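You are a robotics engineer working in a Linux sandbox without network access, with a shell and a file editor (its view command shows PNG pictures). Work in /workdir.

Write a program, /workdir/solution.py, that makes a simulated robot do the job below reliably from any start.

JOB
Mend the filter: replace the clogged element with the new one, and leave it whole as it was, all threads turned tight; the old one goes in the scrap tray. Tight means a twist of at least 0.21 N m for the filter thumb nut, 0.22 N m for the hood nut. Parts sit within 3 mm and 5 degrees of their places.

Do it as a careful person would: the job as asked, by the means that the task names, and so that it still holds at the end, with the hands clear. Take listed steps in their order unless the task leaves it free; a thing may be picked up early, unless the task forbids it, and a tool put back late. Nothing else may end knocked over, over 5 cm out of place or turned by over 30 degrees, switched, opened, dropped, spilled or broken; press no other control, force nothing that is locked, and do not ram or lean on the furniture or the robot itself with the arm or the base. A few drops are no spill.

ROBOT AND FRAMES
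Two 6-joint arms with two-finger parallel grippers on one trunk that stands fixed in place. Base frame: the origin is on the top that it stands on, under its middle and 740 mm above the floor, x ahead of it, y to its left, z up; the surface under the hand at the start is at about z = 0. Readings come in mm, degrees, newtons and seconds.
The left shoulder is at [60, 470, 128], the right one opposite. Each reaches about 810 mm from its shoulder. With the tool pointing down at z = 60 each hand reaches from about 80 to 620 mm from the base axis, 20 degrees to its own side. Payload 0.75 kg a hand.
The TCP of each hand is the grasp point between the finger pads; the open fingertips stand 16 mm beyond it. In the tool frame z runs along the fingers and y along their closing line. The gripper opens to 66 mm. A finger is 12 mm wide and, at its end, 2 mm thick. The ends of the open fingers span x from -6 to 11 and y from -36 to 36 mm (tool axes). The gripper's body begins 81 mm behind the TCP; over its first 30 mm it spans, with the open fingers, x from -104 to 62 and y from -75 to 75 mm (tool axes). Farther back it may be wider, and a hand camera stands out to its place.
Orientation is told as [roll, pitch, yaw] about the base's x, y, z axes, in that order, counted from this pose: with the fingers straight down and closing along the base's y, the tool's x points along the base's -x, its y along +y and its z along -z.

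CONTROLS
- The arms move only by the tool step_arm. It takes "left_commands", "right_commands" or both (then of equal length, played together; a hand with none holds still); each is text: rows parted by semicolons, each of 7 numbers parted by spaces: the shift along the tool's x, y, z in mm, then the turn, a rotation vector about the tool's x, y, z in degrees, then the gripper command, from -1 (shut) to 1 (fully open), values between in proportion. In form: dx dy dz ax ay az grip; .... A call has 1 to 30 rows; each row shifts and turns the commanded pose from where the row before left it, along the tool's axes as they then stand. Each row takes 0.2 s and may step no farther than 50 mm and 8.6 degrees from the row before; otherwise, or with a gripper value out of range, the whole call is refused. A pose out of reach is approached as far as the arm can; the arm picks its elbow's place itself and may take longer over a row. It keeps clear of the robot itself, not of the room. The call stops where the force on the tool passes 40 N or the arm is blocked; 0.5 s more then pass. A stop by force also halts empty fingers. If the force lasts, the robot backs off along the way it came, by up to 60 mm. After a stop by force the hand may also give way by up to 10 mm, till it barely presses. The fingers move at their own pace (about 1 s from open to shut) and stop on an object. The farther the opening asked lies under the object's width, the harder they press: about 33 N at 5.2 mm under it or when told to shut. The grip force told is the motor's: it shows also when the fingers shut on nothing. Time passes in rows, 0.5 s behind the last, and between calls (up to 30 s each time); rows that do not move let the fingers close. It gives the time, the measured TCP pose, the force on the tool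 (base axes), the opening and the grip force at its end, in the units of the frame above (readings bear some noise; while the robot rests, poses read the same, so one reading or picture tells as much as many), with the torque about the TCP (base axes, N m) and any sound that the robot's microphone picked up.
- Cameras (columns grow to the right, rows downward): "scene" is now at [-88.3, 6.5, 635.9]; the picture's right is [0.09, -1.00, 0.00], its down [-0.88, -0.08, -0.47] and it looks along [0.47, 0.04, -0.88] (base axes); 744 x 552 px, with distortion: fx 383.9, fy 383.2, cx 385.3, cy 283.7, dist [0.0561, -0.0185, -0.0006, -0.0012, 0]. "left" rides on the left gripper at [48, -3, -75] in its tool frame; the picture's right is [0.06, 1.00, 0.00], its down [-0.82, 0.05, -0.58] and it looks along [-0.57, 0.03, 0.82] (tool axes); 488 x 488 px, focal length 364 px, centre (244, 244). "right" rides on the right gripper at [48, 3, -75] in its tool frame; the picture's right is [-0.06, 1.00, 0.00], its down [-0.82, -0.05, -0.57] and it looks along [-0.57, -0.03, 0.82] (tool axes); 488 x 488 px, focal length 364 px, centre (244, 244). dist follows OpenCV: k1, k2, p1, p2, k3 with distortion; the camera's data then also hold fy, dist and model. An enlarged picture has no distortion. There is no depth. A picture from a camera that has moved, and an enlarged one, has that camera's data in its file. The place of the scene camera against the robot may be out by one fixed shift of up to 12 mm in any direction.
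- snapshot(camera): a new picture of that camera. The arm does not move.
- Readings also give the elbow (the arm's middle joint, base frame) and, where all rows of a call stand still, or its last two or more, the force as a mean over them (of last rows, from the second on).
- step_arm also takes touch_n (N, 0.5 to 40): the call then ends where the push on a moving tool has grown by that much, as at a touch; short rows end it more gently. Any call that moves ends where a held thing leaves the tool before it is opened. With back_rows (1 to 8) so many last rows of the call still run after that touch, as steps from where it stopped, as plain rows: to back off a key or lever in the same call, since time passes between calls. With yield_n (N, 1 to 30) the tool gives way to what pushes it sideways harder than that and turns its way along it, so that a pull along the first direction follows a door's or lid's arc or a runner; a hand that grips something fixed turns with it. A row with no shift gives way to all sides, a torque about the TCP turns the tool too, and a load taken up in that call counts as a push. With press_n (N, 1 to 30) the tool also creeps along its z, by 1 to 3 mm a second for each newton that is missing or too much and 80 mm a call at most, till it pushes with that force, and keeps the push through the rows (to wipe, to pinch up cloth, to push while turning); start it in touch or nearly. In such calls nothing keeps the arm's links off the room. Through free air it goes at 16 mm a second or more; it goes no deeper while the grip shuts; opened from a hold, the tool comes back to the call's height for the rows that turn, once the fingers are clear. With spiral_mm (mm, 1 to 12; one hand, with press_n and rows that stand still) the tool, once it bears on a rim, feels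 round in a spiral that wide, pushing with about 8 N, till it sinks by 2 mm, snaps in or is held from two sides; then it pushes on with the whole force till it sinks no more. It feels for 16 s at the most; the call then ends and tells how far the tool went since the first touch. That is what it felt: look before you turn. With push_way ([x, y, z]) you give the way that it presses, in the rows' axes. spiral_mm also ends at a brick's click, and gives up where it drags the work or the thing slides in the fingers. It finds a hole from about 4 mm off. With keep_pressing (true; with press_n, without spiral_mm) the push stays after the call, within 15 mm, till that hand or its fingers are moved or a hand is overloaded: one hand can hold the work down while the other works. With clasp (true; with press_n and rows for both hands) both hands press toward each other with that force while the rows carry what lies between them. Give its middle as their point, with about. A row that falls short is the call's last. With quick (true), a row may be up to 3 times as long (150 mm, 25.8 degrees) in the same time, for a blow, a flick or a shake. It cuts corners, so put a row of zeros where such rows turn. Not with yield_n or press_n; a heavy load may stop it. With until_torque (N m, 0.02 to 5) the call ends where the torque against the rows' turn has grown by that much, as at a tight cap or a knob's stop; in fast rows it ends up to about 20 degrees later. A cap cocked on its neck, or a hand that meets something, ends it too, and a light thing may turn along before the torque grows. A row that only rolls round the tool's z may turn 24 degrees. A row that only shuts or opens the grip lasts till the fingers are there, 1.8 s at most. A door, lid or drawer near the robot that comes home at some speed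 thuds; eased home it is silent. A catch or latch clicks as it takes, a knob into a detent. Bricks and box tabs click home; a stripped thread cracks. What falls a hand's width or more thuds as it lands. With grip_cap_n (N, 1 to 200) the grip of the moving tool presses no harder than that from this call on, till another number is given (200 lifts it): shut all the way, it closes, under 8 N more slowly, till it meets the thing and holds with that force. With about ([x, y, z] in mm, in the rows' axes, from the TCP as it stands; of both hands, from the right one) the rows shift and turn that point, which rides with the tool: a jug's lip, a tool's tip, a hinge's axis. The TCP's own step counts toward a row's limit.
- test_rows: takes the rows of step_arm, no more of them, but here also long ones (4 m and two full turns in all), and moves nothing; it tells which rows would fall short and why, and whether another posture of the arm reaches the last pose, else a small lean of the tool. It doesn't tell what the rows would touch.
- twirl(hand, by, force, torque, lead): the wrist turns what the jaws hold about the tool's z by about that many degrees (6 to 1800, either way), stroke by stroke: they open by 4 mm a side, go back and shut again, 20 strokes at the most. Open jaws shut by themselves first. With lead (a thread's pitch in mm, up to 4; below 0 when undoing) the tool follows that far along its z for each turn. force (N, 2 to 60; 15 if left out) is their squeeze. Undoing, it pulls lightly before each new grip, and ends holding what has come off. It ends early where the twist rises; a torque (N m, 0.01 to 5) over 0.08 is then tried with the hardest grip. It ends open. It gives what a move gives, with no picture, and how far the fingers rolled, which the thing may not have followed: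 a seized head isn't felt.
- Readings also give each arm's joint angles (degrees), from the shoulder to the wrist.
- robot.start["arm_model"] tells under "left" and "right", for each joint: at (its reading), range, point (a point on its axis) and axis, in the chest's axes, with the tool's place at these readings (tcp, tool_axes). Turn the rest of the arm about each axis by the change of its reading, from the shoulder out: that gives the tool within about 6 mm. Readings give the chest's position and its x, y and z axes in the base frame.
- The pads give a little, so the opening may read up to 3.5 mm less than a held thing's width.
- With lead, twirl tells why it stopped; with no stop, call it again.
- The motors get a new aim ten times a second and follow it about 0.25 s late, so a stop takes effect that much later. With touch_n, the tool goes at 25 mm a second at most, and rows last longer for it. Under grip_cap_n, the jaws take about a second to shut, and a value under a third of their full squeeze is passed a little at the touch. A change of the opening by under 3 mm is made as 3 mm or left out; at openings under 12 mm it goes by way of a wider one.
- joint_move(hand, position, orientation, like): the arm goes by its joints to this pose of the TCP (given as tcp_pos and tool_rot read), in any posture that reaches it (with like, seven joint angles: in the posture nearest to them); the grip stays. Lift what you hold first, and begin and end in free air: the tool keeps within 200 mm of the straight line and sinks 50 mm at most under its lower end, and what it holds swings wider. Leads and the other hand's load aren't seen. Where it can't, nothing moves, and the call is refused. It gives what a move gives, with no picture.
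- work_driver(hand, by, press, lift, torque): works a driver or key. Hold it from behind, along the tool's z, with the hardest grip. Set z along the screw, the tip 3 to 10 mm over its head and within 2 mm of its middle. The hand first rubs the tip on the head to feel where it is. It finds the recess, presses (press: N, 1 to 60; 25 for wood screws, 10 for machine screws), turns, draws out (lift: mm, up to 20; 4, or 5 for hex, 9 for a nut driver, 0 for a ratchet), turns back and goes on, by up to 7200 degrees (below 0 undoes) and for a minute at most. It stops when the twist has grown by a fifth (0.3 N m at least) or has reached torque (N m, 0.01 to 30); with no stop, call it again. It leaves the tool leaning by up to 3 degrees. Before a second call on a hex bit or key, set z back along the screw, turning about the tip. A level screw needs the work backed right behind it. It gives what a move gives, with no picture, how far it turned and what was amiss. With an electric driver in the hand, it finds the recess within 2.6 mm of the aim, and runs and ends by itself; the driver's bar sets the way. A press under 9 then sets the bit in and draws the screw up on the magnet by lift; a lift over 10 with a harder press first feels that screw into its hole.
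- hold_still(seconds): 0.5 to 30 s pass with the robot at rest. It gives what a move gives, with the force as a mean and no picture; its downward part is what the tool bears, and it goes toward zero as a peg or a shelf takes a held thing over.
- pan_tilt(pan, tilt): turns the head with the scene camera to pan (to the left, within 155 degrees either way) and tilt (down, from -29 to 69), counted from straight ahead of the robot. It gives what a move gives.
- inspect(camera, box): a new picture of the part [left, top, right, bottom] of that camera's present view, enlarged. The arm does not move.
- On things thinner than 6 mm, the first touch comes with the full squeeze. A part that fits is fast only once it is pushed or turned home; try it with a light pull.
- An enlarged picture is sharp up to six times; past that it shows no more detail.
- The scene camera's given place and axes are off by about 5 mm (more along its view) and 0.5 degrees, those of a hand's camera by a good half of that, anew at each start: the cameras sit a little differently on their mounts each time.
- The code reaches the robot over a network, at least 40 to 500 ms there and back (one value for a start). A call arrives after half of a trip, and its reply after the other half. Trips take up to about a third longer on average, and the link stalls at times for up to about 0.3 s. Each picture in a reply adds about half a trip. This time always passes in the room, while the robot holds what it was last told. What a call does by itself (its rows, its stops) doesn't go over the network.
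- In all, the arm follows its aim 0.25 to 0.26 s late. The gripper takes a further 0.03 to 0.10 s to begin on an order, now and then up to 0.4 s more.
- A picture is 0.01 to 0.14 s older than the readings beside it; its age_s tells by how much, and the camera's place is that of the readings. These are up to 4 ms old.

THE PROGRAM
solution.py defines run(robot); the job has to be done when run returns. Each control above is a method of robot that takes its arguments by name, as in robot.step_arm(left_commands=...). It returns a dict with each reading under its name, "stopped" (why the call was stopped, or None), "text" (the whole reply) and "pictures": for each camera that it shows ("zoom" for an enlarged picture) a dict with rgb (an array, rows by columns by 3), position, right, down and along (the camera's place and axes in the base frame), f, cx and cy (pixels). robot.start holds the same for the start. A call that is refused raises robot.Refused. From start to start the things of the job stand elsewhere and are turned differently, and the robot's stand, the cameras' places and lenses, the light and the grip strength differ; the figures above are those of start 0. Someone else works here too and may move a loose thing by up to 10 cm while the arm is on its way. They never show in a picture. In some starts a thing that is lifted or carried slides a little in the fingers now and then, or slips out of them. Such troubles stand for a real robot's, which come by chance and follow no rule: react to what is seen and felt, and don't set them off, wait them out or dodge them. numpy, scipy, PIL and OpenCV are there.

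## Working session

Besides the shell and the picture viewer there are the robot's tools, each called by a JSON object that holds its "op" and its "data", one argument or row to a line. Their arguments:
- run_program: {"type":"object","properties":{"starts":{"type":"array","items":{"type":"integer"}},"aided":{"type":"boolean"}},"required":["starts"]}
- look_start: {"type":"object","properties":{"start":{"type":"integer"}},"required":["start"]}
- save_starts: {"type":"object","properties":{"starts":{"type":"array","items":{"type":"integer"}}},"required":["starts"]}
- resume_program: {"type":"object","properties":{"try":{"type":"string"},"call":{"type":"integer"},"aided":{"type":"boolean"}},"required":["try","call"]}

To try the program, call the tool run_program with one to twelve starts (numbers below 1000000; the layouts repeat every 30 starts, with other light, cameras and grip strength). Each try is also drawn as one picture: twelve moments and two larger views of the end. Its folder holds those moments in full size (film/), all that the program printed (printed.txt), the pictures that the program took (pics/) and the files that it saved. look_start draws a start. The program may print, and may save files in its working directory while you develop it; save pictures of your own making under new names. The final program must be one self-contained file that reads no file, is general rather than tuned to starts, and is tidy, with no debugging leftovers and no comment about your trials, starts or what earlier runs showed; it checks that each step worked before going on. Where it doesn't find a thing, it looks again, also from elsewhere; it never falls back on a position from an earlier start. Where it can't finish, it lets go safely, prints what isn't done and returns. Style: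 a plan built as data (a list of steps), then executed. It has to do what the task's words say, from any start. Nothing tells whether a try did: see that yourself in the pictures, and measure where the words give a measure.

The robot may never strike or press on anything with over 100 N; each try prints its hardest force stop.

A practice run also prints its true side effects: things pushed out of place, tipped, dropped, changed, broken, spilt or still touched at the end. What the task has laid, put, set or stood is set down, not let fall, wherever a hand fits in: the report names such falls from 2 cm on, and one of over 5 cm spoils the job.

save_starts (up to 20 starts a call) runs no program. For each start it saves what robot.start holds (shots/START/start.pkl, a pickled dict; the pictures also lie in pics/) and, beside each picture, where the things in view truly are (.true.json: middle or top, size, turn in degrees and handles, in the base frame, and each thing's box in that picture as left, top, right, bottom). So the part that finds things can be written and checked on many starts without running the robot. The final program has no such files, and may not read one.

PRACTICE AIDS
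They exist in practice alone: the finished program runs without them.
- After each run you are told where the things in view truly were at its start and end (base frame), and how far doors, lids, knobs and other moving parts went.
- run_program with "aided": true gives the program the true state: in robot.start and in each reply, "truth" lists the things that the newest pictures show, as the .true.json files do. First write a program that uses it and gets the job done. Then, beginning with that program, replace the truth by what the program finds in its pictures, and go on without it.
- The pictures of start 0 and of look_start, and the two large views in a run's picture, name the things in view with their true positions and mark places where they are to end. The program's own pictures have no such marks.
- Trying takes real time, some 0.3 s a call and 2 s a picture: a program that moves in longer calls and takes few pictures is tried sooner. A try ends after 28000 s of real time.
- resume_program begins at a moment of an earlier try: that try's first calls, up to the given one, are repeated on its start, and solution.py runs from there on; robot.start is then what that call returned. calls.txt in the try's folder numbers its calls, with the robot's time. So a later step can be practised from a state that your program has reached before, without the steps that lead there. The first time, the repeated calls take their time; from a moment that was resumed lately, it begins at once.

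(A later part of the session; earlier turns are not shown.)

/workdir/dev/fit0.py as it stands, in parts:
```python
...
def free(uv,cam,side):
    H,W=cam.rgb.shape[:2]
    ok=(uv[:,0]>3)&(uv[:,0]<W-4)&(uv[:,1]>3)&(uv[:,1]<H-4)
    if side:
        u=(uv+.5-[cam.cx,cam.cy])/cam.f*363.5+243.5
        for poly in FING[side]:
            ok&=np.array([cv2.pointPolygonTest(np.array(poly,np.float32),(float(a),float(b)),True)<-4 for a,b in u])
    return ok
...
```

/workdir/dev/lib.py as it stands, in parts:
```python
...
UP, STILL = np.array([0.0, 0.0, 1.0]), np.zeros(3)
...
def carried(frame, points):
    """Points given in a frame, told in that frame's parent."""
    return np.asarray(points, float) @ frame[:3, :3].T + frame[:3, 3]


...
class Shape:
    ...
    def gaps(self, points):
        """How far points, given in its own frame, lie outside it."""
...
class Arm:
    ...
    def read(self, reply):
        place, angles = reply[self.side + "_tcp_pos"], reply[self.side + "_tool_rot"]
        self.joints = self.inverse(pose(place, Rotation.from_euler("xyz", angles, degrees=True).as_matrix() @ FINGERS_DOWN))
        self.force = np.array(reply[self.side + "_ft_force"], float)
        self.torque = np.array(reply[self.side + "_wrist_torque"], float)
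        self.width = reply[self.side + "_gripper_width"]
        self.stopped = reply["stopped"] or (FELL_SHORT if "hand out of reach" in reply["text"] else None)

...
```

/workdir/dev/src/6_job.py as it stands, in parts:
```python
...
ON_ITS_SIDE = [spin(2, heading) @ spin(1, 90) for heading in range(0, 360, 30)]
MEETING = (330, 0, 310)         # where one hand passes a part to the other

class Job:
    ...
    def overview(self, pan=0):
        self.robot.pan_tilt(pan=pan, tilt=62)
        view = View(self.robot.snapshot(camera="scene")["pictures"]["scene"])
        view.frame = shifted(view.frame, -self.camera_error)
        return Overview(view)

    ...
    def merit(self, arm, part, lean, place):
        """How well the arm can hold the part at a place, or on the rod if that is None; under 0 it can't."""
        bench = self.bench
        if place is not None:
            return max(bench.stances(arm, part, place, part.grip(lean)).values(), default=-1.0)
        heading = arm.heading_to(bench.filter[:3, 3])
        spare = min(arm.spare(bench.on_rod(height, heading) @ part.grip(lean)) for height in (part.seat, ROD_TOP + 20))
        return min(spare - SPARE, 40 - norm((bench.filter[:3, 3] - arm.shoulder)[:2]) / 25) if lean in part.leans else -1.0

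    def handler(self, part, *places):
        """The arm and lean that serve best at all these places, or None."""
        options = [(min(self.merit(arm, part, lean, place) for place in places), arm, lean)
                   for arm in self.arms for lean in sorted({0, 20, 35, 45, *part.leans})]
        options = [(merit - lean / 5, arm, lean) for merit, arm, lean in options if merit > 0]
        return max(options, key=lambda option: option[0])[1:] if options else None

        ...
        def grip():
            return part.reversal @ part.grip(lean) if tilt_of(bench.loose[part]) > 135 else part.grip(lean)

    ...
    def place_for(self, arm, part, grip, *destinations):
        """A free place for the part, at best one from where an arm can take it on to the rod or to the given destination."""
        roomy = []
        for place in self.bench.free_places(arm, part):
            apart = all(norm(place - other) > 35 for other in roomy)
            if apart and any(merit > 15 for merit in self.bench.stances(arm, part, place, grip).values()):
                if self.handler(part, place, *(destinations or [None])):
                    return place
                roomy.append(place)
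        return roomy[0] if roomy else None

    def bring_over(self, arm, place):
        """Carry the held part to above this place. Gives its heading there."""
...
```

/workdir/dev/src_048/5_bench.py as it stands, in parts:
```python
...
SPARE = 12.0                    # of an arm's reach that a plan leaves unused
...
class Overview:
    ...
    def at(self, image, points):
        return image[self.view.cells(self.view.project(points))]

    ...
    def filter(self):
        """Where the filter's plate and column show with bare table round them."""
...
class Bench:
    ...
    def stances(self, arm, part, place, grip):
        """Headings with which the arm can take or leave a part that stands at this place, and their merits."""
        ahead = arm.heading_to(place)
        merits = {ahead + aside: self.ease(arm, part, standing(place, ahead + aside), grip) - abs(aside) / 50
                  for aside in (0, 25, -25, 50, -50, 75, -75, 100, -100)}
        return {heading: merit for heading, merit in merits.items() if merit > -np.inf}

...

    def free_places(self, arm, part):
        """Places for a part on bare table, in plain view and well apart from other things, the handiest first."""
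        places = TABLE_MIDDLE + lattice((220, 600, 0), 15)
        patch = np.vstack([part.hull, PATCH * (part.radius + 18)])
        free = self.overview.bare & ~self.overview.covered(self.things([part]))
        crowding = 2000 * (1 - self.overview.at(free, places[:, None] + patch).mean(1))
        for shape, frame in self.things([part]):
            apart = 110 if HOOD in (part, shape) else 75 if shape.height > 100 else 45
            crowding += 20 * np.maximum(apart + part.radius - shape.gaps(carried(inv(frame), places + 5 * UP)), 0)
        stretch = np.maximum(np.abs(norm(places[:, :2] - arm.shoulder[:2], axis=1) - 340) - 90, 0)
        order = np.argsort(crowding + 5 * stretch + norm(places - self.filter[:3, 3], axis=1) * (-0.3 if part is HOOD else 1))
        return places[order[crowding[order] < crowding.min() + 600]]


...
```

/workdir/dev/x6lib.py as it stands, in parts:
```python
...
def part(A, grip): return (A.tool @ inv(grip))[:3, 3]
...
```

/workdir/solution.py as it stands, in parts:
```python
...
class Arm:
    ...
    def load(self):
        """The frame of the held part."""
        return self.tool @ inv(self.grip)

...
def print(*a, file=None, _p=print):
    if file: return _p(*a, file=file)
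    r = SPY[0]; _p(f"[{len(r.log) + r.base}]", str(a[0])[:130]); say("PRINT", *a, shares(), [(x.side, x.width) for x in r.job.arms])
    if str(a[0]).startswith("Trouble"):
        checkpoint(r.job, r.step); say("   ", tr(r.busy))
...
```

```bash
cd /workdir/dev && python3 - <<'E'
def sub(p,a,b):
    s=open(p).read(); assert s.count(a)==1,a
    open(p,'w').write(s.replace(a,b))
B,J='src/5_bench.py','src/6_job.py'
sub(B,'''    def free_places(self, arm, part):
        """Places for a part on bare table, in plain view and well apart from other things, the handiest first."""''',
'''    def free_places(self, arm, part, most):
        """Places for a part on bare table, in plain view and with so much crowding at most, the handiest first."""''')
sub(B,'''        crowding = 2000 * (1 - self.overview.at(free, places[:, None] + patch).mean(1))
''','''        bare = self.overview.at(free, places[:, None] + patch).mean(1)
        crowding = np.where(bare > 0.7, 2000 * (1 - bare), np.inf)
''')
sub(B,'''            crowding += 20 * np.maximum(apart + part.radius - shape.gaps(carried(inv(frame), places + 5 * UP)), 0)
''','''            gaps = shape.gaps(carried(inv(frame), places + 5 * UP)) - part.radius
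            crowding += np.where(gaps > 20, 20 * np.maximum(apart - gaps, 0), np.inf)
''')
sub(B,'''crowding[order] < crowding.min() + 600]]''','''crowding[order] < most]]''')
sub(J,'''        """A free place for the part, at best one from where an arm can take it on to the rod or to the given destination."""
        roomy = []
        for place in self.bench.free_places(arm, part):
            apart = all(norm(place - other) > 35 for other in roomy)
            if apart and any(merit > 15 for merit in self.bench.stances(arm, part, place, grip).values()):
                if self.handler(part, place, *(destinations or [None])):
                    return place
                roomy.append(place)
        return roomy[0] if roomy else None
''','''        """A free place for the part, at best one from where an arm can take it on to the rod or to the given destination."""
        reached = []
        for crowding, ease in CRAMPED:
            for place in self.bench.free_places(arm, part, crowding):
                apart = all(norm(place - other) > 35 for other in reached)
                if apart and any(merit > ease for merit in self.bench.stances(arm, part, place, grip).values()):
                    if self.handler(part, place, *(destinations or [None])):
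                        return place
                    reached.append(place)
        return reached[0] if reached else None
''')
sub(J,'''MEETING = (330''','''CRAMPED = ((600, 15), (600, 8), (1000, 8), (1500, 5), (2500, 2))        # crowding and ease of a place: ever less is asked
MEETING = (330''')
sub(J,'''on the rod if that is None; under 0 it can't."""''','''on the rod if that is None; under 0 it is tight."""''')
sub(J,'''part.grip(lean)).values(), default=-1.0)''','''part.grip(lean)).values(), default=-np.inf)''')
sub(J,'''        return min(spare - SPARE, 40 - norm((bench.filter[:3, 3] - arm.shoulder)[:2]) / 25) if lean in part.leans else -1.0
''','''        farther = bench.filter[1, 3] * arm.mirror > 0       # the nearer arm has to do with what reach it has
        return min(spare - SPARE * farther, 40 - norm((bench.filter[:3, 3] - arm.shoulder)[:2]) / 25) if lean in part.leans else -np.inf
''')
sub(J,'''        """The arm and lean that serve best at all these places, or None."""''','''        """The arm and lean that serve best at all these places, or None. For one place alone a tight fit will do."""''')
sub(J,'''        options = [(merit - lean / 5, arm, lean) for merit, arm, lean in options if merit > 0]
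''','''        options = [((merit > 0, merit - lean / 5), arm, lean) for merit, arm, lean in options if merit > -SPARE * (len(places) == 1)]
''')
E
./build.sh spy.py; export OMP_NUM_THREADS=1 OPENBLAS_NUM_THREADS=1; (timeout 560 python3 crowd.py 0 250 > /tmp/d0.txt 2>&1 & timeout 560 python3 crowd.py 250 500 > /tmp/d1.txt 2>&1; wait); cat /tmp/d0.txt /tmp/d1.txt | wc -l; cat /tmp/d0.txt /tmp/d1.txt | grep -c " ok "; grep -h -v " ok " /tmp/d0.txt /tmp/d1.txt | cut -c1-200; echo; cat /tmp/d0.txt /tmp/d1.txt | awk '$(NF-1)<15 || $(NF-3)<25' | cut -c1-200; cat /tmp/d0.txt /tmp/d1.txt | grep -o "relay [a-z]* [a-z]*" | sort | uniq -c
```

```text
500
500

14 ok F[170.  50.] L[425.1 150.8] -6 N[ 190.8 -152.1] T[206.7 251.8] [] gap 28 merit 10 6s
56 ok F[ 170. -150.] L[ 433.9 -272.2] 4 N[ 232.7 -270.5] T[261.1 112.7] [] gap 25 merit 11 7s
58 ok F[170. -50.] L[ 424.1 -164.3] -20 N[ 108.2 -208.6] T[ 82.1 193.1] [] gap 29 merit 8 4s
70 ok F[ 220. -150.] L[ 448.5 -276.3] -6 N[  98.3 -200.7] T[151.1  18.8] [] gap 36 merit 13 6s
80 ok F[ 270. -150.] L[ 504.6 -267.4] -6 N[ 124.2 -252.8] T[182.5  43.4] [] gap 21 merit 15 1s
90 ok F[ 220. -100.] L[ 450.8 -222.3] -16 N[ 144.8 -215.1] T[214.7  99.5] [] gap 25 merit 10 4s
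141 ok F[ 170. -100.] L[ 425.1 -193.9] 18 N[ 255.1 -315.7] T[261.3 123.9] [] gap 41 merit 12 3s
158 ok F[170.  50.] L[439.8 178.2] 10 N[ 202.2 -117.4] T[210.8 273.1] [] gap 20 merit 8 7s
164 ok F[ 220. -150.] L[ 458.3 -244.9] -6 N[ 113.1 -190. ] T[135.3 110.1] [] gap 39 merit 11 3s
242 ok F[170.  50.] L[416.2 189.5] 13 N[ 214.5 -155.2] T[160.8 222.3] [] gap 33 merit 9 6s
254 ok F[220. -50.] L[ 460.5 -138.4] -15 N[ 234.9 -249.7] T[ 91.  101.8] [] gap 39 merit 8 3s
274 ok F[220.  50.] L[470.4 175.3] 11 N[270.4 -74.1] T[178.2 241.7] [] gap 40 merit 10 3s
350 ok F[ 270. -150.] L[ 498.4 -221.7] -6 N[ 243.4 -300.7] T[227.8  95.6] [] gap 38 merit 13 4s
366 ok F[220.  50.] L[481.2 163.8] 0 N[ 224.6 -147.4] T[187.3 227.9] [] gap 24 merit 17 1s
384 ok F[170.  50.] L[430.2 151.5] 10 N[290.7 -30.5] T[ 87.8 274.7] [] gap 20 merit 13 5s
400 ok F[ 170. -150.] L[ 433.3 -281.9] -4 N[ 249.3 -299.3] T[194.2  82.4] [] gap 32 merit 11 17s
```

```bash
cd /workdir/dev && diff -r src_048 src | grep -c '^[<>]'; tail -3 ../solution.py; cat > draws.py <<'E'
import pickle,glob,sys,numpy as np
from scipy.spatial.transform import Rotation as R
np.set_printoptions(precision=2,suppress=True,linewidth=220)
for f in sorted(glob.glob('/workdir/runs/'+sys.argv[1]+'_start*/log.pkl')):
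    L=pickle.load(open(f,'rb')); free=[];draw=[];w=None
    def flush():
        global free,draw
        if draw:
            d=np.array([0]+draw); m=((d[1:]+d[:-1])/2).max()
            print(f.split('/')[-2],side_[0],f"w{w:.0f} n{len(free)} free {np.mean(free) if free else np.nan:.3f} net {m-np.mean(free+[0.06]):.2f}",np.array(draw))
            if m>0.3: free=[]
            draw=[]
    for n,k,r in L:
        if n!='step_arm': flush(); continue
        side='left' if 'left_commands' in k else 'right'
        rows=np.array([[float(v) for v in x.split()] for x in k[side+'_commands'].split(';')])
        z=(R.from_euler('xyz',r[side+'_tool_rot'],degrees=True).as_matrix()@np.diag([-1,1,-1.]))[:,2]
        tw=-np.array(r[side+'_wrist_torque'])@z
        if k.get('until_torque')==0.1:
            if not r['stopped']: free.append(tw)
        elif len(rows)==1 and abs(rows[0,5]-2.5)<1e-3 and not rows[0,:5].any():
            draw.append(tw); side_=side; w=r[side+'_gripper_width']
        else: flush()
    flush()
E
python3 draws.py 054; grep -h -i "crack" ../runs/054_*/log.txt | head
```

```text
67
RESUME = None
LIMIT = 99
AFTER = lambda job: None
054_start158 r w26 n13 free 0.049 net 0.36 [0.28 0.4  0.41]
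054_start158 r w34 n12 free 0.062 net 0.40 [0.39 0.44 0.48]
054_start159 l w26 n13 free 0.059 net 0.34 [0.34 0.35 0.46]
054_start159 l w34 n12 free 0.073 net 0.32 [0.28 0.33 0.37 0.42]
054_start160 r w26 n13 free 0.043 net 0.40 [0.32 0.41 0.47]
054_start160 r w35 n12 free 0.057 net 0.34 [0.34 0.37 0.42]
054_start161 r w26 n13 free 0.048 net 0.36 [0.22 0.29 0.32 0.38 0.45]
054_start161 r w34 n12 free 0.066 net 0.35 [0.23 0.28 0.33 0.37 0.46]
054_start162 r w26 n13 free 0.063 net 0.31 [0.27 0.36 0.38]
054_start162 r w35 n12 free 0.075 net 0.31 [0.17 0.23 0.28 0.33 0.44]
054_start163 l w27 n13 free 0.060 net 0.37 [0.3  0.32 0.41 0.45]
054_start163 l w35 n12 free 0.067 net 0.34 [0.31 0.4  0.41]
054_start164 r w26 n13 free 0.061 net 0.36 [0.25 0.36 0.28 0.24 0.17 0.05 0.21 0.29 0.39 0.45]
054_start164 r w34 n12 free 0.063 net 0.36 [0.24 0.26 0.34 0.37 0.46]
054_start165 r w26 n13 free 0.073 net 0.31 [0.32 0.43]
054_start165 r w35 n12 free 0.075 net 0.35 [0.28 0.34 0.36 0.49]
054_start166 r w27 n13 free 0.061 net 0.33 [0.27 0.36 0.42]
054_start166 r w35 n12 free 0.074 net 0.32 [0.25 0.25 0.36 0.36 0.42]
054_start167 r w27 n13 free 0.051 net 0.38 [0.36 0.49]
054_start167 r w35 n12 free 0.064 net 0.33 [0.27 0.32 0.4  0.39]
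054_start169 r w26 n13 free 0.057 net 0.35 [0.32 0.37 0.43]
054_start169 r w35 n13 free 0.064 net 0.35 [0.34 0.39 0.45]
```

{"op": "run_program", "data": {
  "starts": [168,198,228,196,183,176,173,171,180,192,178,170],
  "aided": true
}}

```text
start 168: the program ran to its end; ended at 1575 s after 829 calls; force stops 0; side effects: none; picture: runs/055_start168/film.png
truly, at the start (base frame, mm): new element middle [184.0, -177.0, 23.0], turned -148.0 degrees; baffle disc middle [170.0, -50.0, 78.0], turned -90.0 degrees; charcoal cartridge middle [170.0, -50.0, 92.0], turned -90.0 degrees; filter hood middle [170.0, -50.0, 85.0], turned -90.0 degrees; hood nut middle [170.0, -50.0, 160.0], turned -90.0 degrees; clogged element middle [170.0, -50.0, 51.0], turned -90.0 degrees; scrap tray top [194.0, 191.0, 4.0], turned -115.0 degrees; filter leaflet middle [426.0, -173.0, 133.0], turned -101.0 degrees; scrap tray middle [194.0, 191.0, 15.0], turned -115.0 degrees
truly, at the end (base frame, mm): new element middle [170.0, -49.0, 51.0], turned 146.0 degrees; baffle disc middle [169.0, -49.0, 78.0], turned -90.0 degrees; charcoal cartridge middle [170.0, -50.0, 92.0], turned -91.0 degrees; filter hood middle [170.0, -49.0, 85.0], turned -91.0 degrees; filter thumb nut middle [170.0, -50.0, 118.0], turned 41.0 degrees; hood nut middle [170.0, -50.0, 160.0], turned -49.0 degrees; clogged element middle [198.0, 189.0, 27.0], turned -127.0 degrees; scrap tray top [195.0, 189.0, 4.0], turned -115.0 degrees
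[829] The filter is mended.

start 198: the program ran to its end; ended at 1611 s after 834 calls; force stops 0; side effects: none; picture: runs/055_start198/film.png
truly, at the start (base frame, mm): new element middle [184.0, -177.0, 23.0], turned -148.0 degrees; baffle disc middle [170.0, -50.0, 78.0], turned -90.0 degrees; charcoal cartridge middle [170.0, -50.0, 92.0], turned -90.0 degrees; filter hood middle [170.0, -50.0, 85.0], turned -90.0 degrees; hood nut middle [170.0, -50.0, 160.0], turned -90.0 degrees; clogged element middle [170.0, -50.0, 51.0], turned -90.0 degrees; scrap tray top [194.0, 191.0, 4.0], turned -115.0 degrees; filter leaflet middle [426.0, -173.0, 133.0], turned -101.0 degrees; scrap tray middle [194.0, 191.0, 15.0], turned -115.0 degrees
truly, at the end (base frame, mm): new element middle [170.0, -49.0, 51.0], turned 170.0 degrees; baffle disc middle [169.0, -50.0, 78.0], turned -91.0 degrees; charcoal cartridge middle [170.0, -51.0, 92.0], turned -88.0 degrees; filter hood middle [170.0, -50.0, 85.0], turned 177.0 degrees; filter thumb nut middle [170.0, -50.0, 118.0], turned -74.0 degrees; hood nut middle [170.0, -50.0, 160.0], turned -74.0 degrees; clogged element middle [197.0, 192.0, 27.0], turned -127.0 degrees; scrap tray top [195.0, 189.0, 4.0], turned -115.0 degrees; filter leaflet middle [426.0, -173.0, 133.0], turned -101.0 degrees
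[834] The filter is mended.

start 228: the program ran to its end; ended at 1679 s after 882 calls; force stops 0; side effects: none; picture: runs/055_start228/film.png
truly, at the start (base frame, mm): new element middle [184.0, -177.0, 23.0], turned -148.0 degrees; baffle disc middle [170.0, -50.0, 78.0], turned -90.0 degrees; charcoal cartridge middle [170.0, -50.0, 92.0], turned -90.0 degrees; filter hood middle [170.0, -50.0, 85.0], turned -90.0 degrees; hood nut middle [170.0, -50.0, 160.0], turned -90.0 degrees; clogged element middle [170.0, -50.0, 51.0], turned -90.0 degrees; scrap tray top [194.0, 191.0, 4.0], turned -115.0 degrees; filter leaflet middle [426.0, -173.0, 133.0], turned -101.0 degrees; scrap tray middle [194.0, 191.0, 15.0], turned -115.0 degrees
truly, at the end (base frame, mm): new element middle [170.0, -49.0, 51.0], turned 170.0 degrees; baffle disc middle [170.0, -50.0, 78.0], turned 173.0 degrees; charcoal cartridge middle [169.0, -50.0, 92.0], turned -90.0 degrees; clamp disc middle [169.0, -50.0, 106.0], turned -117.0 degrees; filter hood middle [169.0, -50.0, 85.0], turned -93.0 degrees; filter thumb nut middle [170.0, -50.0, 118.0], turned 45.0 degrees; hood nut middle [170.0, -50.0, 160.0], turned -45.0 degrees; clogged element middle [197.0, 190.0, 27.0], turned -127.0 degrees; scrap tray top [194.0, 190.0, 4.0], turned -115.0 degrees; filter leaflet middle [426.0, -173.0, 133.0], turned -101.0 degrees
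[882] The filter is mended.

start 196: the program ran to its end; ended at 1673 s after 823 calls; force stops 0; side effects: none; picture: runs/055_start196/film.png
truly, at the start (base frame, mm): new element middle [181.0, -257.0, 23.0], turned 16.0 degrees; baffle disc middle [170.0, -100.0, 78.0], turned -90.0 degrees; charcoal cartridge middle [170.0, -100.0, 92.0], turned -90.0 degrees; filter hood middle [170.0, -100.0, 85.0], turned -90.0 degrees; hood nut middle [170.0, -100.0, 160.0], turned -90.0 degrees; clogged element middle [170.0, -100.0, 51.0], turned -90.0 degrees; scrap tray top [162.0, 78.0, 4.0], turned -53.0 degrees; filter leaflet middle [448.0, -138.0, 133.0], turned -94.0 degrees; gasket carton middle [600.0, -650.0, 35.0], turned -95.0 degrees
truly, at the end (base frame, mm): new element middle [170.0, -99.0, 51.0], turned -71.0 degrees; baffle disc middle [170.0, -99.0, 78.0], turned -92.0 degrees; charcoal cartridge middle [170.0, -99.0, 92.0], turned -91.0 degrees; clamp disc middle [171.0, -100.0, 106.0], turned -65.0 degrees; filter hood middle [170.0, -99.0, 85.0], turned -92.0 degrees; filter thumb nut middle [170.0, -100.0, 118.0], turned -83.0 degrees; hood nut middle [170.0, -100.0, 160.0], turned -15.0 degrees; clogged element middle [160.0, 80.0, 27.0], turned -84.0 degrees; scrap tray top [162.0, 78.0, 4.0], turned -53.0 degrees
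[823] The filter is mended.

start 183: the program ran to its end; ended at 902 s after 382 calls; force stops 0; side effects: none; picture: runs/055_start183/film.png
truly, at the start (base frame, mm): new element middle [164.0, -207.0, 23.0], turned 103.0 degrees; baffle disc middle [220.0, 0.0, 78.0], turned -90.0 degrees; charcoal cartridge middle [220.0, 0.0, 92.0], turned -90.0 degrees; filter hood middle [220.0, 0.0, 85.0], turned -90.0 degrees; hood nut middle [220.0, 0.0, 160.0], turned -90.0 degrees; clogged element middle [220.0, 0.0, 51.0], turned -90.0 degrees; scrap tray top [227.0, 161.0, 4.0], turned -92.0 degrees; filter leaflet middle [441.0, -137.0, 133.0], turned -102.0 degrees; scrap tray middle [227.0, 161.0, 15.0], turned -92.0 degrees
truly, at the end (base frame, mm): new element middle [164.0, -207.0, 23.0], turned 103.0 degrees; baffle disc middle [221.0, 0.0, 78.0], turned -90.0 degrees; charcoal cartridge middle [221.0, 0.0, 92.0], turned -90.0 degrees; clamp disc middle [221.0, 0.0, 107.0], turned -90.0 degrees; filter hood middle [233.0, -6.0, 103.0], turned -90.0 degrees; filter thumb nut middle [220.0, 0.0, 118.0], turned -90.0 degrees; hood nut middle [108.0, 162.0, 10.0], turned 146.0 degrees; clogged element middle [219.0, 0.0, 51.0], turned -90.0 degrees; scrap tray top [227.0, 161.0, 4.0], turned -92.0 degrees
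[133] Trouble: the left arm was stopped (stopped in row 15 (left hand): the held thing left the tool; the commanded pose is now the meas
[272] Trouble: the filter hood has fallen out of reach.
[306] Trouble: the filter hood has fallen out of reach.
[326] Trouble: the filter hood has fallen out of reach.
[346] Trouble: the filter hood has fallen out of reach.
[378] Trouble: the filter hood has fallen out of reach.
[382] Not done: take off the hood; take off the thumb nut; take off the clamp disc; take off the charcoal cartridge; take off the baffle

start 176: the program ran to its end; ended at 1593 s after 842 calls; force stops 0; side effects: none; picture: runs/055_start176/film.png
truly, at the start (base frame, mm): new element middle [110.0, -205.0, 23.0], turned 3.0 degrees; baffle disc middle [220.0, -50.0, 78.0], turned -90.0 degrees; charcoal cartridge middle [220.0, -50.0, 92.0], turned -90.0 degrees; filter hood middle [220.0, -50.0, 85.0], turned -90.0 degrees; hood nut middle [220.0, -50.0, 160.0], turned -90.0 degrees; clogged element middle [220.0, -50.0, 51.0], turned -90.0 degrees; scrap tray top [346.0, 173.0, 4.0], turned -128.0 degrees; filter leaflet middle [445.0, -168.0, 133.0], turned -93.0 degrees; scrap tray middle [346.0, 173.0, 15.0], turned -128.0 degrees
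truly, at the end (base frame, mm): new element middle [220.0, -49.0, 51.0], turned -82.0 degrees; baffle disc middle [220.0, -49.0, 78.0], turned -91.0 degrees; charcoal cartridge middle [220.0, -49.0, 92.0], turned -89.0 degrees; filter hood middle [220.0, -51.0, 85.0], turned -88.0 degrees; hood nut middle [220.0, -50.0, 160.0], turned -22.0 degrees; clogged element middle [343.0, 168.0, 27.0], turned -39.0 degrees; scrap tray top [347.0, 172.0, 4.0], turned -128.0 degrees
[842] The filter is mended.

start 173: the program ran to its end; ended at 1748 s after 823 calls; force stops 0; side effects: none; picture: runs/055_start173/film.png
truly, at the start (base frame, mm): new element middle [189.0, -320.0, 23.0], turned -45.0 degrees; baffle disc middle [270.0, -100.0, 78.0], turned -90.0 degrees; charcoal cartridge middle [270.0, -100.0, 92.0], turned -90.0 degrees; filter hood middle [270.0, -100.0, 85.0], turned -90.0 degrees; hood nut middle [270.0, -100.0, 160.0], turned -90.0 degrees; clogged element middle [270.0, -100.0, 51.0], turned -90.0 degrees; scrap tray top [157.0, 130.0, 4.0], turned -130.0 degrees; filter leaflet middle [512.0, -234.0, 133.0], turned -98.0 degrees
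truly, at the end (base frame, mm): new element middle [271.0, -100.0, 51.0], turned 67.0 degrees; baffle disc middle [270.0, -99.0, 78.0], turned -90.0 degrees; charcoal cartridge middle [269.0, -100.0, 92.0], turned -89.0 degrees; clamp disc middle [269.0, -101.0, 106.0], turned -90.0 degrees; filter hood middle [270.0, -100.0, 85.0], turned -88.0 degrees; filter thumb nut middle [270.0, -100.0, 118.0], turned 22.0 degrees; hood nut middle [270.0, -100.0, 160.0], turned -19.0 degrees; clogged element middle [159.0, 132.0, 27.0], turned -69.0 degrees; scrap tray top [158.0, 130.0, 4.0], turned -130.0 degrees; filter leaflet middle [512.0, -234.0, 133.0], turned -98.0 degrees
[823] The filter is mended.

start 171: the program ran to its end; ended at 1602 s after 907 calls; force stops 0; side effects: none; picture: runs/055_start171/film.png
truly, at the start (base frame, mm): new element middle [148.0, -297.0, 23.0], turned -41.0 degrees; baffle disc middle [270.0, -100.0, 78.0], turned -90.0 degrees; charcoal cartridge middle [270.0, -100.0, 92.0], turned -90.0 degrees; filter hood middle [270.0, -100.0, 85.0], turned -90.0 degrees; hood nut middle [270.0, -100.0, 160.0], turned -90.0 degrees; clogged element middle [270.0, -100.0, 51.0], turned -90.0 degrees; scrap tray top [156.0, 32.0, 4.0], turned -96.0 degrees; filter leaflet middle [494.0, -111.0, 133.0], turned -84.0 degrees
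truly, at the end (base frame, mm): new element middle [270.0, -99.0, 51.0], turned -172.0 degrees; baffle disc middle [270.0, -100.0, 78.0], turned -139.0 degrees; charcoal cartridge middle [270.0, -100.0, 92.0], turned -90.0 degrees; clamp disc middle [270.0, -100.0, 106.0], turned -90.0 degrees; filter hood middle [270.0, -99.0, 85.0], turned -86.0 degrees; filter thumb nut middle [270.0, -100.0, 118.0], turned 39.0 degrees; hood nut middle [270.0, -100.0, 160.0], turned -19.0 degrees; clogged element middle [156.0, 36.0, 27.0], turned -71.0 degrees; scrap tray top [156.0, 33.0, 4.0], turned -96.0 degrees
[378] Trouble: the new element is not where it was.
[907] The filter is mended.

start 180: the program ran to its end; ended at 1706 s after 882 calls; force stops 0; side effects: none; picture: runs/055_start180/film.png
truly, at the start (base frame, mm): new element middle [269.0, -170.0, 23.0], turned -55.0 degrees; baffle disc middle [270.0, 0.0, 78.0], turned -90.0 degrees; charcoal cartridge middle [270.0, 0.0, 92.0], turned -90.0 degrees; filter hood middle [270.0, 0.0, 85.0], turned -90.0 degrees; hood nut middle [270.0, 0.0, 160.0], turned -90.0 degrees; clogged element middle [270.0, 0.0, 51.0], turned -90.0 degrees; scrap tray top [167.0, 188.0, 4.0], turned -63.0 degrees; scrap tray middle [167.0, 188.0, 15.0], turned -63.0 degrees; filter leaflet middle [611.0, -2.0, 133.0], turned -93.0 degrees
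truly, at the end (base frame, mm): new element middle [270.0, 1.0, 51.0], turned -70.0 degrees; baffle disc middle [270.0, 1.0, 78.0], turned -88.0 degrees; charcoal cartridge middle [270.0, 1.0, 92.0], turned -91.0 degrees; filter hood middle [269.0, 0.0, 85.0], turned -90.0 degrees; hood nut middle [270.0, 0.0, 160.0], turned -21.0 degrees; clogged element middle [164.0, 182.0, 27.0], turned -19.0 degrees; scrap tray top [168.0, 186.0, 4.0], turned -63.0 degrees
[433] Trouble: the baffle disc is not where it was.
[882] The filter is mended.

start 192: the program ran to its end; ended at 1694 s after 959 calls; force stops 0; side effects: none; picture: runs/055_start192/film.png
truly, at the start (base frame, mm): new element middle [127.0, 39.0, 23.0], turned -80.0 degrees; baffle disc middle [270.0, 0.0, 78.0], turned -90.0 degrees; charcoal cartridge middle [270.0, 0.0, 92.0], turned -90.0 degrees; filter hood middle [270.0, 0.0, 85.0], turned -90.0 degrees; hood nut middle [270.0, 0.0, 160.0], turned -90.0 degrees; clogged element middle [270.0, 0.0, 51.0], turned -90.0 degrees; scrap tray top [310.0, 245.0, 4.0], turned -103.0 degrees; scrap tray middle [310.0, 245.0, 15.0], turned -103.0 degrees; filter leaflet middle [533.0, 76.0, 133.0], turned -97.0 degrees
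truly, at the end (base frame, mm): new element middle [270.0, -1.0, 51.0], turned -40.0 degrees; baffle disc middle [269.0, 0.0, 78.0], turned -89.0 degrees; charcoal cartridge middle [270.0, 0.0, 92.0], turned -89.0 degrees; filter hood middle [270.0, 0.0, 85.0], turned -90.0 degrees; hood nut middle [270.0, 0.0, 160.0], turned -39.0 degrees; clogged element middle [303.0, 239.0, 27.0], turned -17.0 degrees; scrap tray top [312.0, 244.0, 4.0], turned -103.0 degrees; scrap tray middle [312.0, 244.0, 15.0], turned -103.0 degrees
[531] Trouble: the clamp disc is not where it was.
[820] Trouble: the hood nut sits askew in the fingers.
[959] The filter is mended.

start 178: the program ran to its end; ended at 1569 s after 874 calls; force stops 0; side effects: none; picture: runs/055_start178/film.png
truly, at the start (base frame, mm): new element middle [284.0, -148.0, 23.0], turned 110.0 degrees; baffle disc middle [270.0, 0.0, 78.0], turned -90.0 degrees; charcoal cartridge middle [270.0, 0.0, 92.0], turned -90.0 degrees; filter hood middle [270.0, 0.0, 85.0], turned -90.0 degrees; hood nut middle [270.0, 0.0, 160.0], turned -90.0 degrees; clogged element middle [270.0, 0.0, 51.0], turned -90.0 degrees; scrap tray top [209.0, 165.0, 4.0], turned -72.0 degrees; scrap tray middle [209.0, 165.0, 15.0], turned -72.0 degrees; filter leaflet middle [526.0, -22.0, 133.0], turned -104.0 degrees
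truly, at the end (base frame, mm): new element middle [270.0, 1.0, 51.0], turned 96.0 degrees; baffle disc middle [270.0, 0.0, 78.0], turned -91.0 degrees; charcoal cartridge middle [271.0, 0.0, 92.0], turned -99.0 degrees; filter hood middle [270.0, 0.0, 85.0], turned -90.0 degrees; hood nut middle [270.0, 0.0, 160.0], turned -27.0 degrees; clogged element middle [205.0, 160.0, 27.0], turned -38.0 degrees; scrap tray top [209.0, 164.0, 4.0], turned -72.0 degrees
[874] The filter is mended.

start 170: the program ran to its end; ended at 1677 s after 868 calls; force stops 0; side effects: none; picture: runs/055_start170/film.png
truly, at the start (base frame, mm): new element middle [201.0, -153.0, 23.0], turned 5.0 degrees; baffle disc middle [170.0, 0.0, 78.0], turned -90.0 degrees; charcoal cartridge middle [170.0, 0.0, 92.0], turned -90.0 degrees; filter hood middle [170.0, 0.0, 85.0], turned -90.0 degrees; hood nut middle [170.0, 0.0, 160.0], turned -90.0 degrees; clogged element middle [170.0, 0.0, 51.0], turned -90.0 degrees; scrap tray top [75.0, 251.0, 4.0], turned -90.0 degrees; filter leaflet middle [516.0, -24.0, 133.0], turned -88.0 degrees; scrap tray middle [75.0, 251.0, 15.0], turned -90.0 degrees
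truly, at the end (base frame, mm): new element middle [170.0, 1.0, 51.0], turned 36.0 degrees; baffle disc middle [169.0, 0.0, 78.0], turned -89.0 degrees; charcoal cartridge middle [170.0, 0.0, 92.0], turned -89.0 degrees; filter hood middle [170.0, 0.0, 85.0], turned -91.0 degrees; hood nut middle [170.0, 0.0, 160.0], turned 7.0 degrees; clogged element middle [73.0, 251.0, 27.0], turned 0.0 degrees; scrap tray top [75.0, 251.0, 4.0], turned -90.0 degrees; scrap tray middle [75.0, 251.0, 15.0], turned -90.0 degrees; gasket carton middle [600.0, -550.0, 35.0], turned -95.0 degrees
[868] The filter is mended.
```

```bash
cd /workdir/runs && n=$(grep -n "== set_aside filter hood" 055_start183/log.txt | head -1 | cut -d: -f1); sed -n "$n,$((n+60))p" 055_start183/log.txt | cut -c1-260; ls 055_start183/pics | grep png | sort -n | sed -n '20,50p' | tr '\n' ' '
```

```text
[121] == set_aside filter hood t 243.0
[128]   cal left 0.74 [-0.  -0.2  0.3] [ 0.7 -0.4  0.2 -1.  -0.3  1.   3.5  1.7 -0.1]
[128]   top filter hood [0.79] z 20.0 true [220.0, 0.0] z20.0 tilt 0 yaw -90.0
[132]   grasp left w 26.6 miss [ 0.1  0.7 -0.3]
[133]     stopped: stopped in row 15 (left hand): the held thing left the tool; the commanded pose is now the measured one
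[133] PRINT Trouble: the left arm was stopped (stopped in row 15 (left hand): the held thing left the tool; the commanded pose is now the measured one). [] [('right', 66.0), ('left', 0.0)]
[133]     true [220.0, 0.0] z20.0 tilt 0 yaw -90.0
[141]   tray 1.00 [227.5 164. ] old true [227.0, 161.0] z0.0 tilt 0 yaw -92.0
[142]   on rod? filter hood [0.25] None true [233.0, -6.0] z24.0 tilt 20 yaw -90.0
[174]   on table scene [0.89, 0.73, 0.55, 0.53, 0.51, 0.5, 0.5, 0.49, 0.47] {'hood nut': [108.0, 167.0, 2.0], 'new element': [162.0, -205.0, 3.0]}
[174]   survey {'new element': ([162.0, -205.0, 3.0], 0), 'hood nut': ([108.0, 167.0, 2.0], 0)} tray [227.5 164. ] leaflet [ 351.1 -116.5]
[182]   on table scene [0.6, 0.54, 0.34, 0.32, 0.32, 0.32, 0.31, 0.31, 0.31] {'new element': [162.0, -205.0, 3.0], 'hood nut': [108.0, 167.0, 2.0]}
[196]   on table scene [0.45, 0.39, 0.37, 0.37, 0.36, 0.35, 0.35, 0.34, 0.34] {'new element': [162.0, -205.0, 3.0], 'hood nut': [108.0, 167.0, 2.0]}
[201]   on table right [0.3, 0.29, 0.27, 0.26, 0.23, 0.23, 0.22, 0.21, 0.21] {'new element': [162.0, -205.0, 3.0], 'hood nut': [108.0, 167.0, 2.0]}
[204]   on table right [] {'new element': [162.0, -205.0, 3.0], 'hood nut': [108.0, 167.0, 2.0]}
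[207]   on table right [] {'new element': [162.0, -205.0, 3.0], 'hood nut': [108.0, 167.0, 2.0]}
[216]   on table left [0.35, 0.34, 0.32, 0.3, 0.3, 0.28, 0.27, 0.27, 0.26] {'new element': [162.0, -205.0, 3.0], 'hood nut': [108.0, 167.0, 2.0]}
[221]   on table right [] {'new element': [162.0, -205.0, 3.0], 'hood nut': [108.0, 167.0, 2.0]}
[228]   on table left [0.4, 0.37, 0.37, 0.32, 0.32, 0.3, 0.29, 0.26, 0.25] {'new element': [162.0, -205.0, 3.0], 'hood nut': [108.0, 167.0, 2.0]}
[235]   on table right [0.51, 0.48, 0.46, 0.42, 0.38, 0.36, 0.35, 0.28, 0.26] {'new element': [162.0, -205.0, 3.0], 'hood nut': [108.0, 167.0, 2.0]}
[242]   on table right [0.42, 0.31, 0.24, 0.21, 0.2, 0.17, 0.17, 0.17, 0.16] {'new element': [162.0, -205.0, 3.0], 'hood nut': [108.0, 167.0, 2.0]}
[248]   on table left [] {'new element': [162.0, -205.0, 3.0], 'hood nut': [108.0, 167.0, 2.0]}
[253]   on table right [] {'new element': [162.0, -205.0, 3.0], 'hood nut': [108.0, 167.0, 2.0]}
[258]   on table right [0.32, 0.32, 0.27, 0.26, 0.25, 0.25, 0.25, 0.24, 0.23] {'new element': [162.0, -205.0, 3.0], 'hood nut': [108.0, 167.0, 2.0]}
[267]   on table left [0.3, 0.29, 0.24, 0.22, 0.22, 0.2, 0.2, 0.17, 0.15] {'new element': [162.0, -205.0, 3.0], 'hood nut': [108.0, 167.0, 2.0]}
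[272]   on table left [0.56, 0.37, 0.34, 0.3, 0.29, 0.29, 0.29, 0.29, 0.28] {'new element': [162.0, -205.0, 3.0], 'hood nut': [108.0, 167.0, 2.0], 'filter hood': [373.0, 74.0, 37.0]}
[272] PRINT Trouble: the filter hood has fallen out of reach. [] [('right', 66.0), ('left', 24.0)]
[272]     true [233.0, -6.0] z24.0 tilt 20 yaw -90.0
[280]   tray 1.00 [227.3 164.9] old true [227.0, 161.0] z0.0 tilt 0 yaw -92.0
[306]   on table scene [0.89, 0.74, 0.51, 0.5, 0.5, 0.48, 0.45, 0.44, 0.41] {'hood nut': [108.0, 167.0, 2.0], 'new element': [162.0, -205.0, 3.0]}
[306]   survey {'new element': ([162.0, -205.0, 3.0], 0), 'hood nut': ([108.0, 167.0, 2.0], 0), 'filter hood': ([373.0, 74.0, 37.0], 90)} tray [227.3 164.9] leaflet [ 350.6 -115.9]
[306] PRINT Trouble: the filter hood has fallen out of reach. [] [('right', 66.0), ('left', 48.0)]
[306]     true [233.0, -6.0] z24.0 tilt 20 yaw -90.0
[312]   tray 1.00 [227.8 163.2] old true [227.0, 161.0] z0.0 tilt 0 yaw -92.0
[326]   on table scene [0.89, 0.74, 0.61, 0.52, 0.5, 0.43, 0.42, 0.4, 0.39] {'hood nut': [109.0, 166.0, 2.0], 'new element': [164.0, -206.0, 3.0]}
[326]   survey {'new element': ([164.0, -206.0, 3.0], 0), 'hood nut': ([109.0, 166.0, 2.0], 0), 'filter hood': ([373.0, 74.0, 37.0], 90)} tray [227.8 163.2] leaflet [ 354.2 -113.8]
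[326] PRINT Trouble: the filter hood has fallen out of reach. [] [('right', 66.0), ('left', 66.0)]
[326]     true [233.0, -6.0] z24.0 tilt 20 yaw -90.0
[332]   tray 1.00 [224.5 163.7] old true [227.0, 161.0] z0.0 tilt 0 yaw -92.0
[346]   on table scene [0.91, 0.7, 0.47, 0.36, 0.35, 0.34, 0.34, 0.33, 0.32] {'hood nut': [106.0, 167.0, 2.0], 'new element': [160.0, -205.0, 3.0]}
[346]   survey {'new element': ([160.0, -205.0, 3.0], 0), 'hood nut': ([106.0, 167.0, 2.0], 0), 'filter hood': ([373.0, 74.0, 37.0], 90)} tray [224.5 163.7] leaflet [ 348.  -118.1]
[346] PRINT Trouble: the filter hood has fallen out of reach. [] [('right', 66.0), ('left', 66.0)]
[346]     true [233.0, -6.0] z24.0 tilt 20 yaw -90.0
[352]   tray 1.00 [226.9 164.2] old true [227.0, 161.0] z0.0 tilt 0 yaw -92.0
[378]   on table scene [0.91, 0.75, 0.57, 0.53, 0.51, 0.51, 0.5, 0.5, 0.48] {'hood nut': [108.0, 167.0, 2.0], 'new element': [162.0, -205.0, 3.0]}
[378]   survey {'new element': ([162.0, -205.0, 3.0], 0), 'hood nut': ([108.0, 167.0, 2.0], 0), 'filter hood': ([373.0, 74.0, 37.0], 90)} tray [226.9 164.2] leaflet [ 351.4 -115.6]
[378] PRINT Trouble: the filter hood has fallen out of reach. [] [('right', 66.0), ('left', 66.0)]
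[378]     true [233.0, -6.0] z24.0 tilt 20 yaw -90.0
[378] == give_up None t 820.5
[382] PRINT Not done: take off the hood; take off the thumb nut; take off the clamp disc; take off the charcoal cartridge; take off the baffle disc; put the clogged element in the scrap tray; put on the new element; put on the baffle disc; put on the charcoal 
137_left.png 147_left.png 157_left.png 171_scene.png 172_zoom.png 173_zoom.png 174_zoom.png 175_zoom.png 176_zoom.png 177_zoom.png 178_zoom.png 179_zoom.png 180_zoom.png 181_zoom.png 182_zoom.png 183_zoom.png 184_zoom.png 185_zoom.png 186_zoom.png 187_zoom.png 188_zoom.png 189_zoom.png 190_zoom.png 192_zoom.png 193_zoom.png 194_zoom.png 195_zoom.png 197_zoom.png 198_zoom.png 199_zoom.png 200_zoom.png 
```

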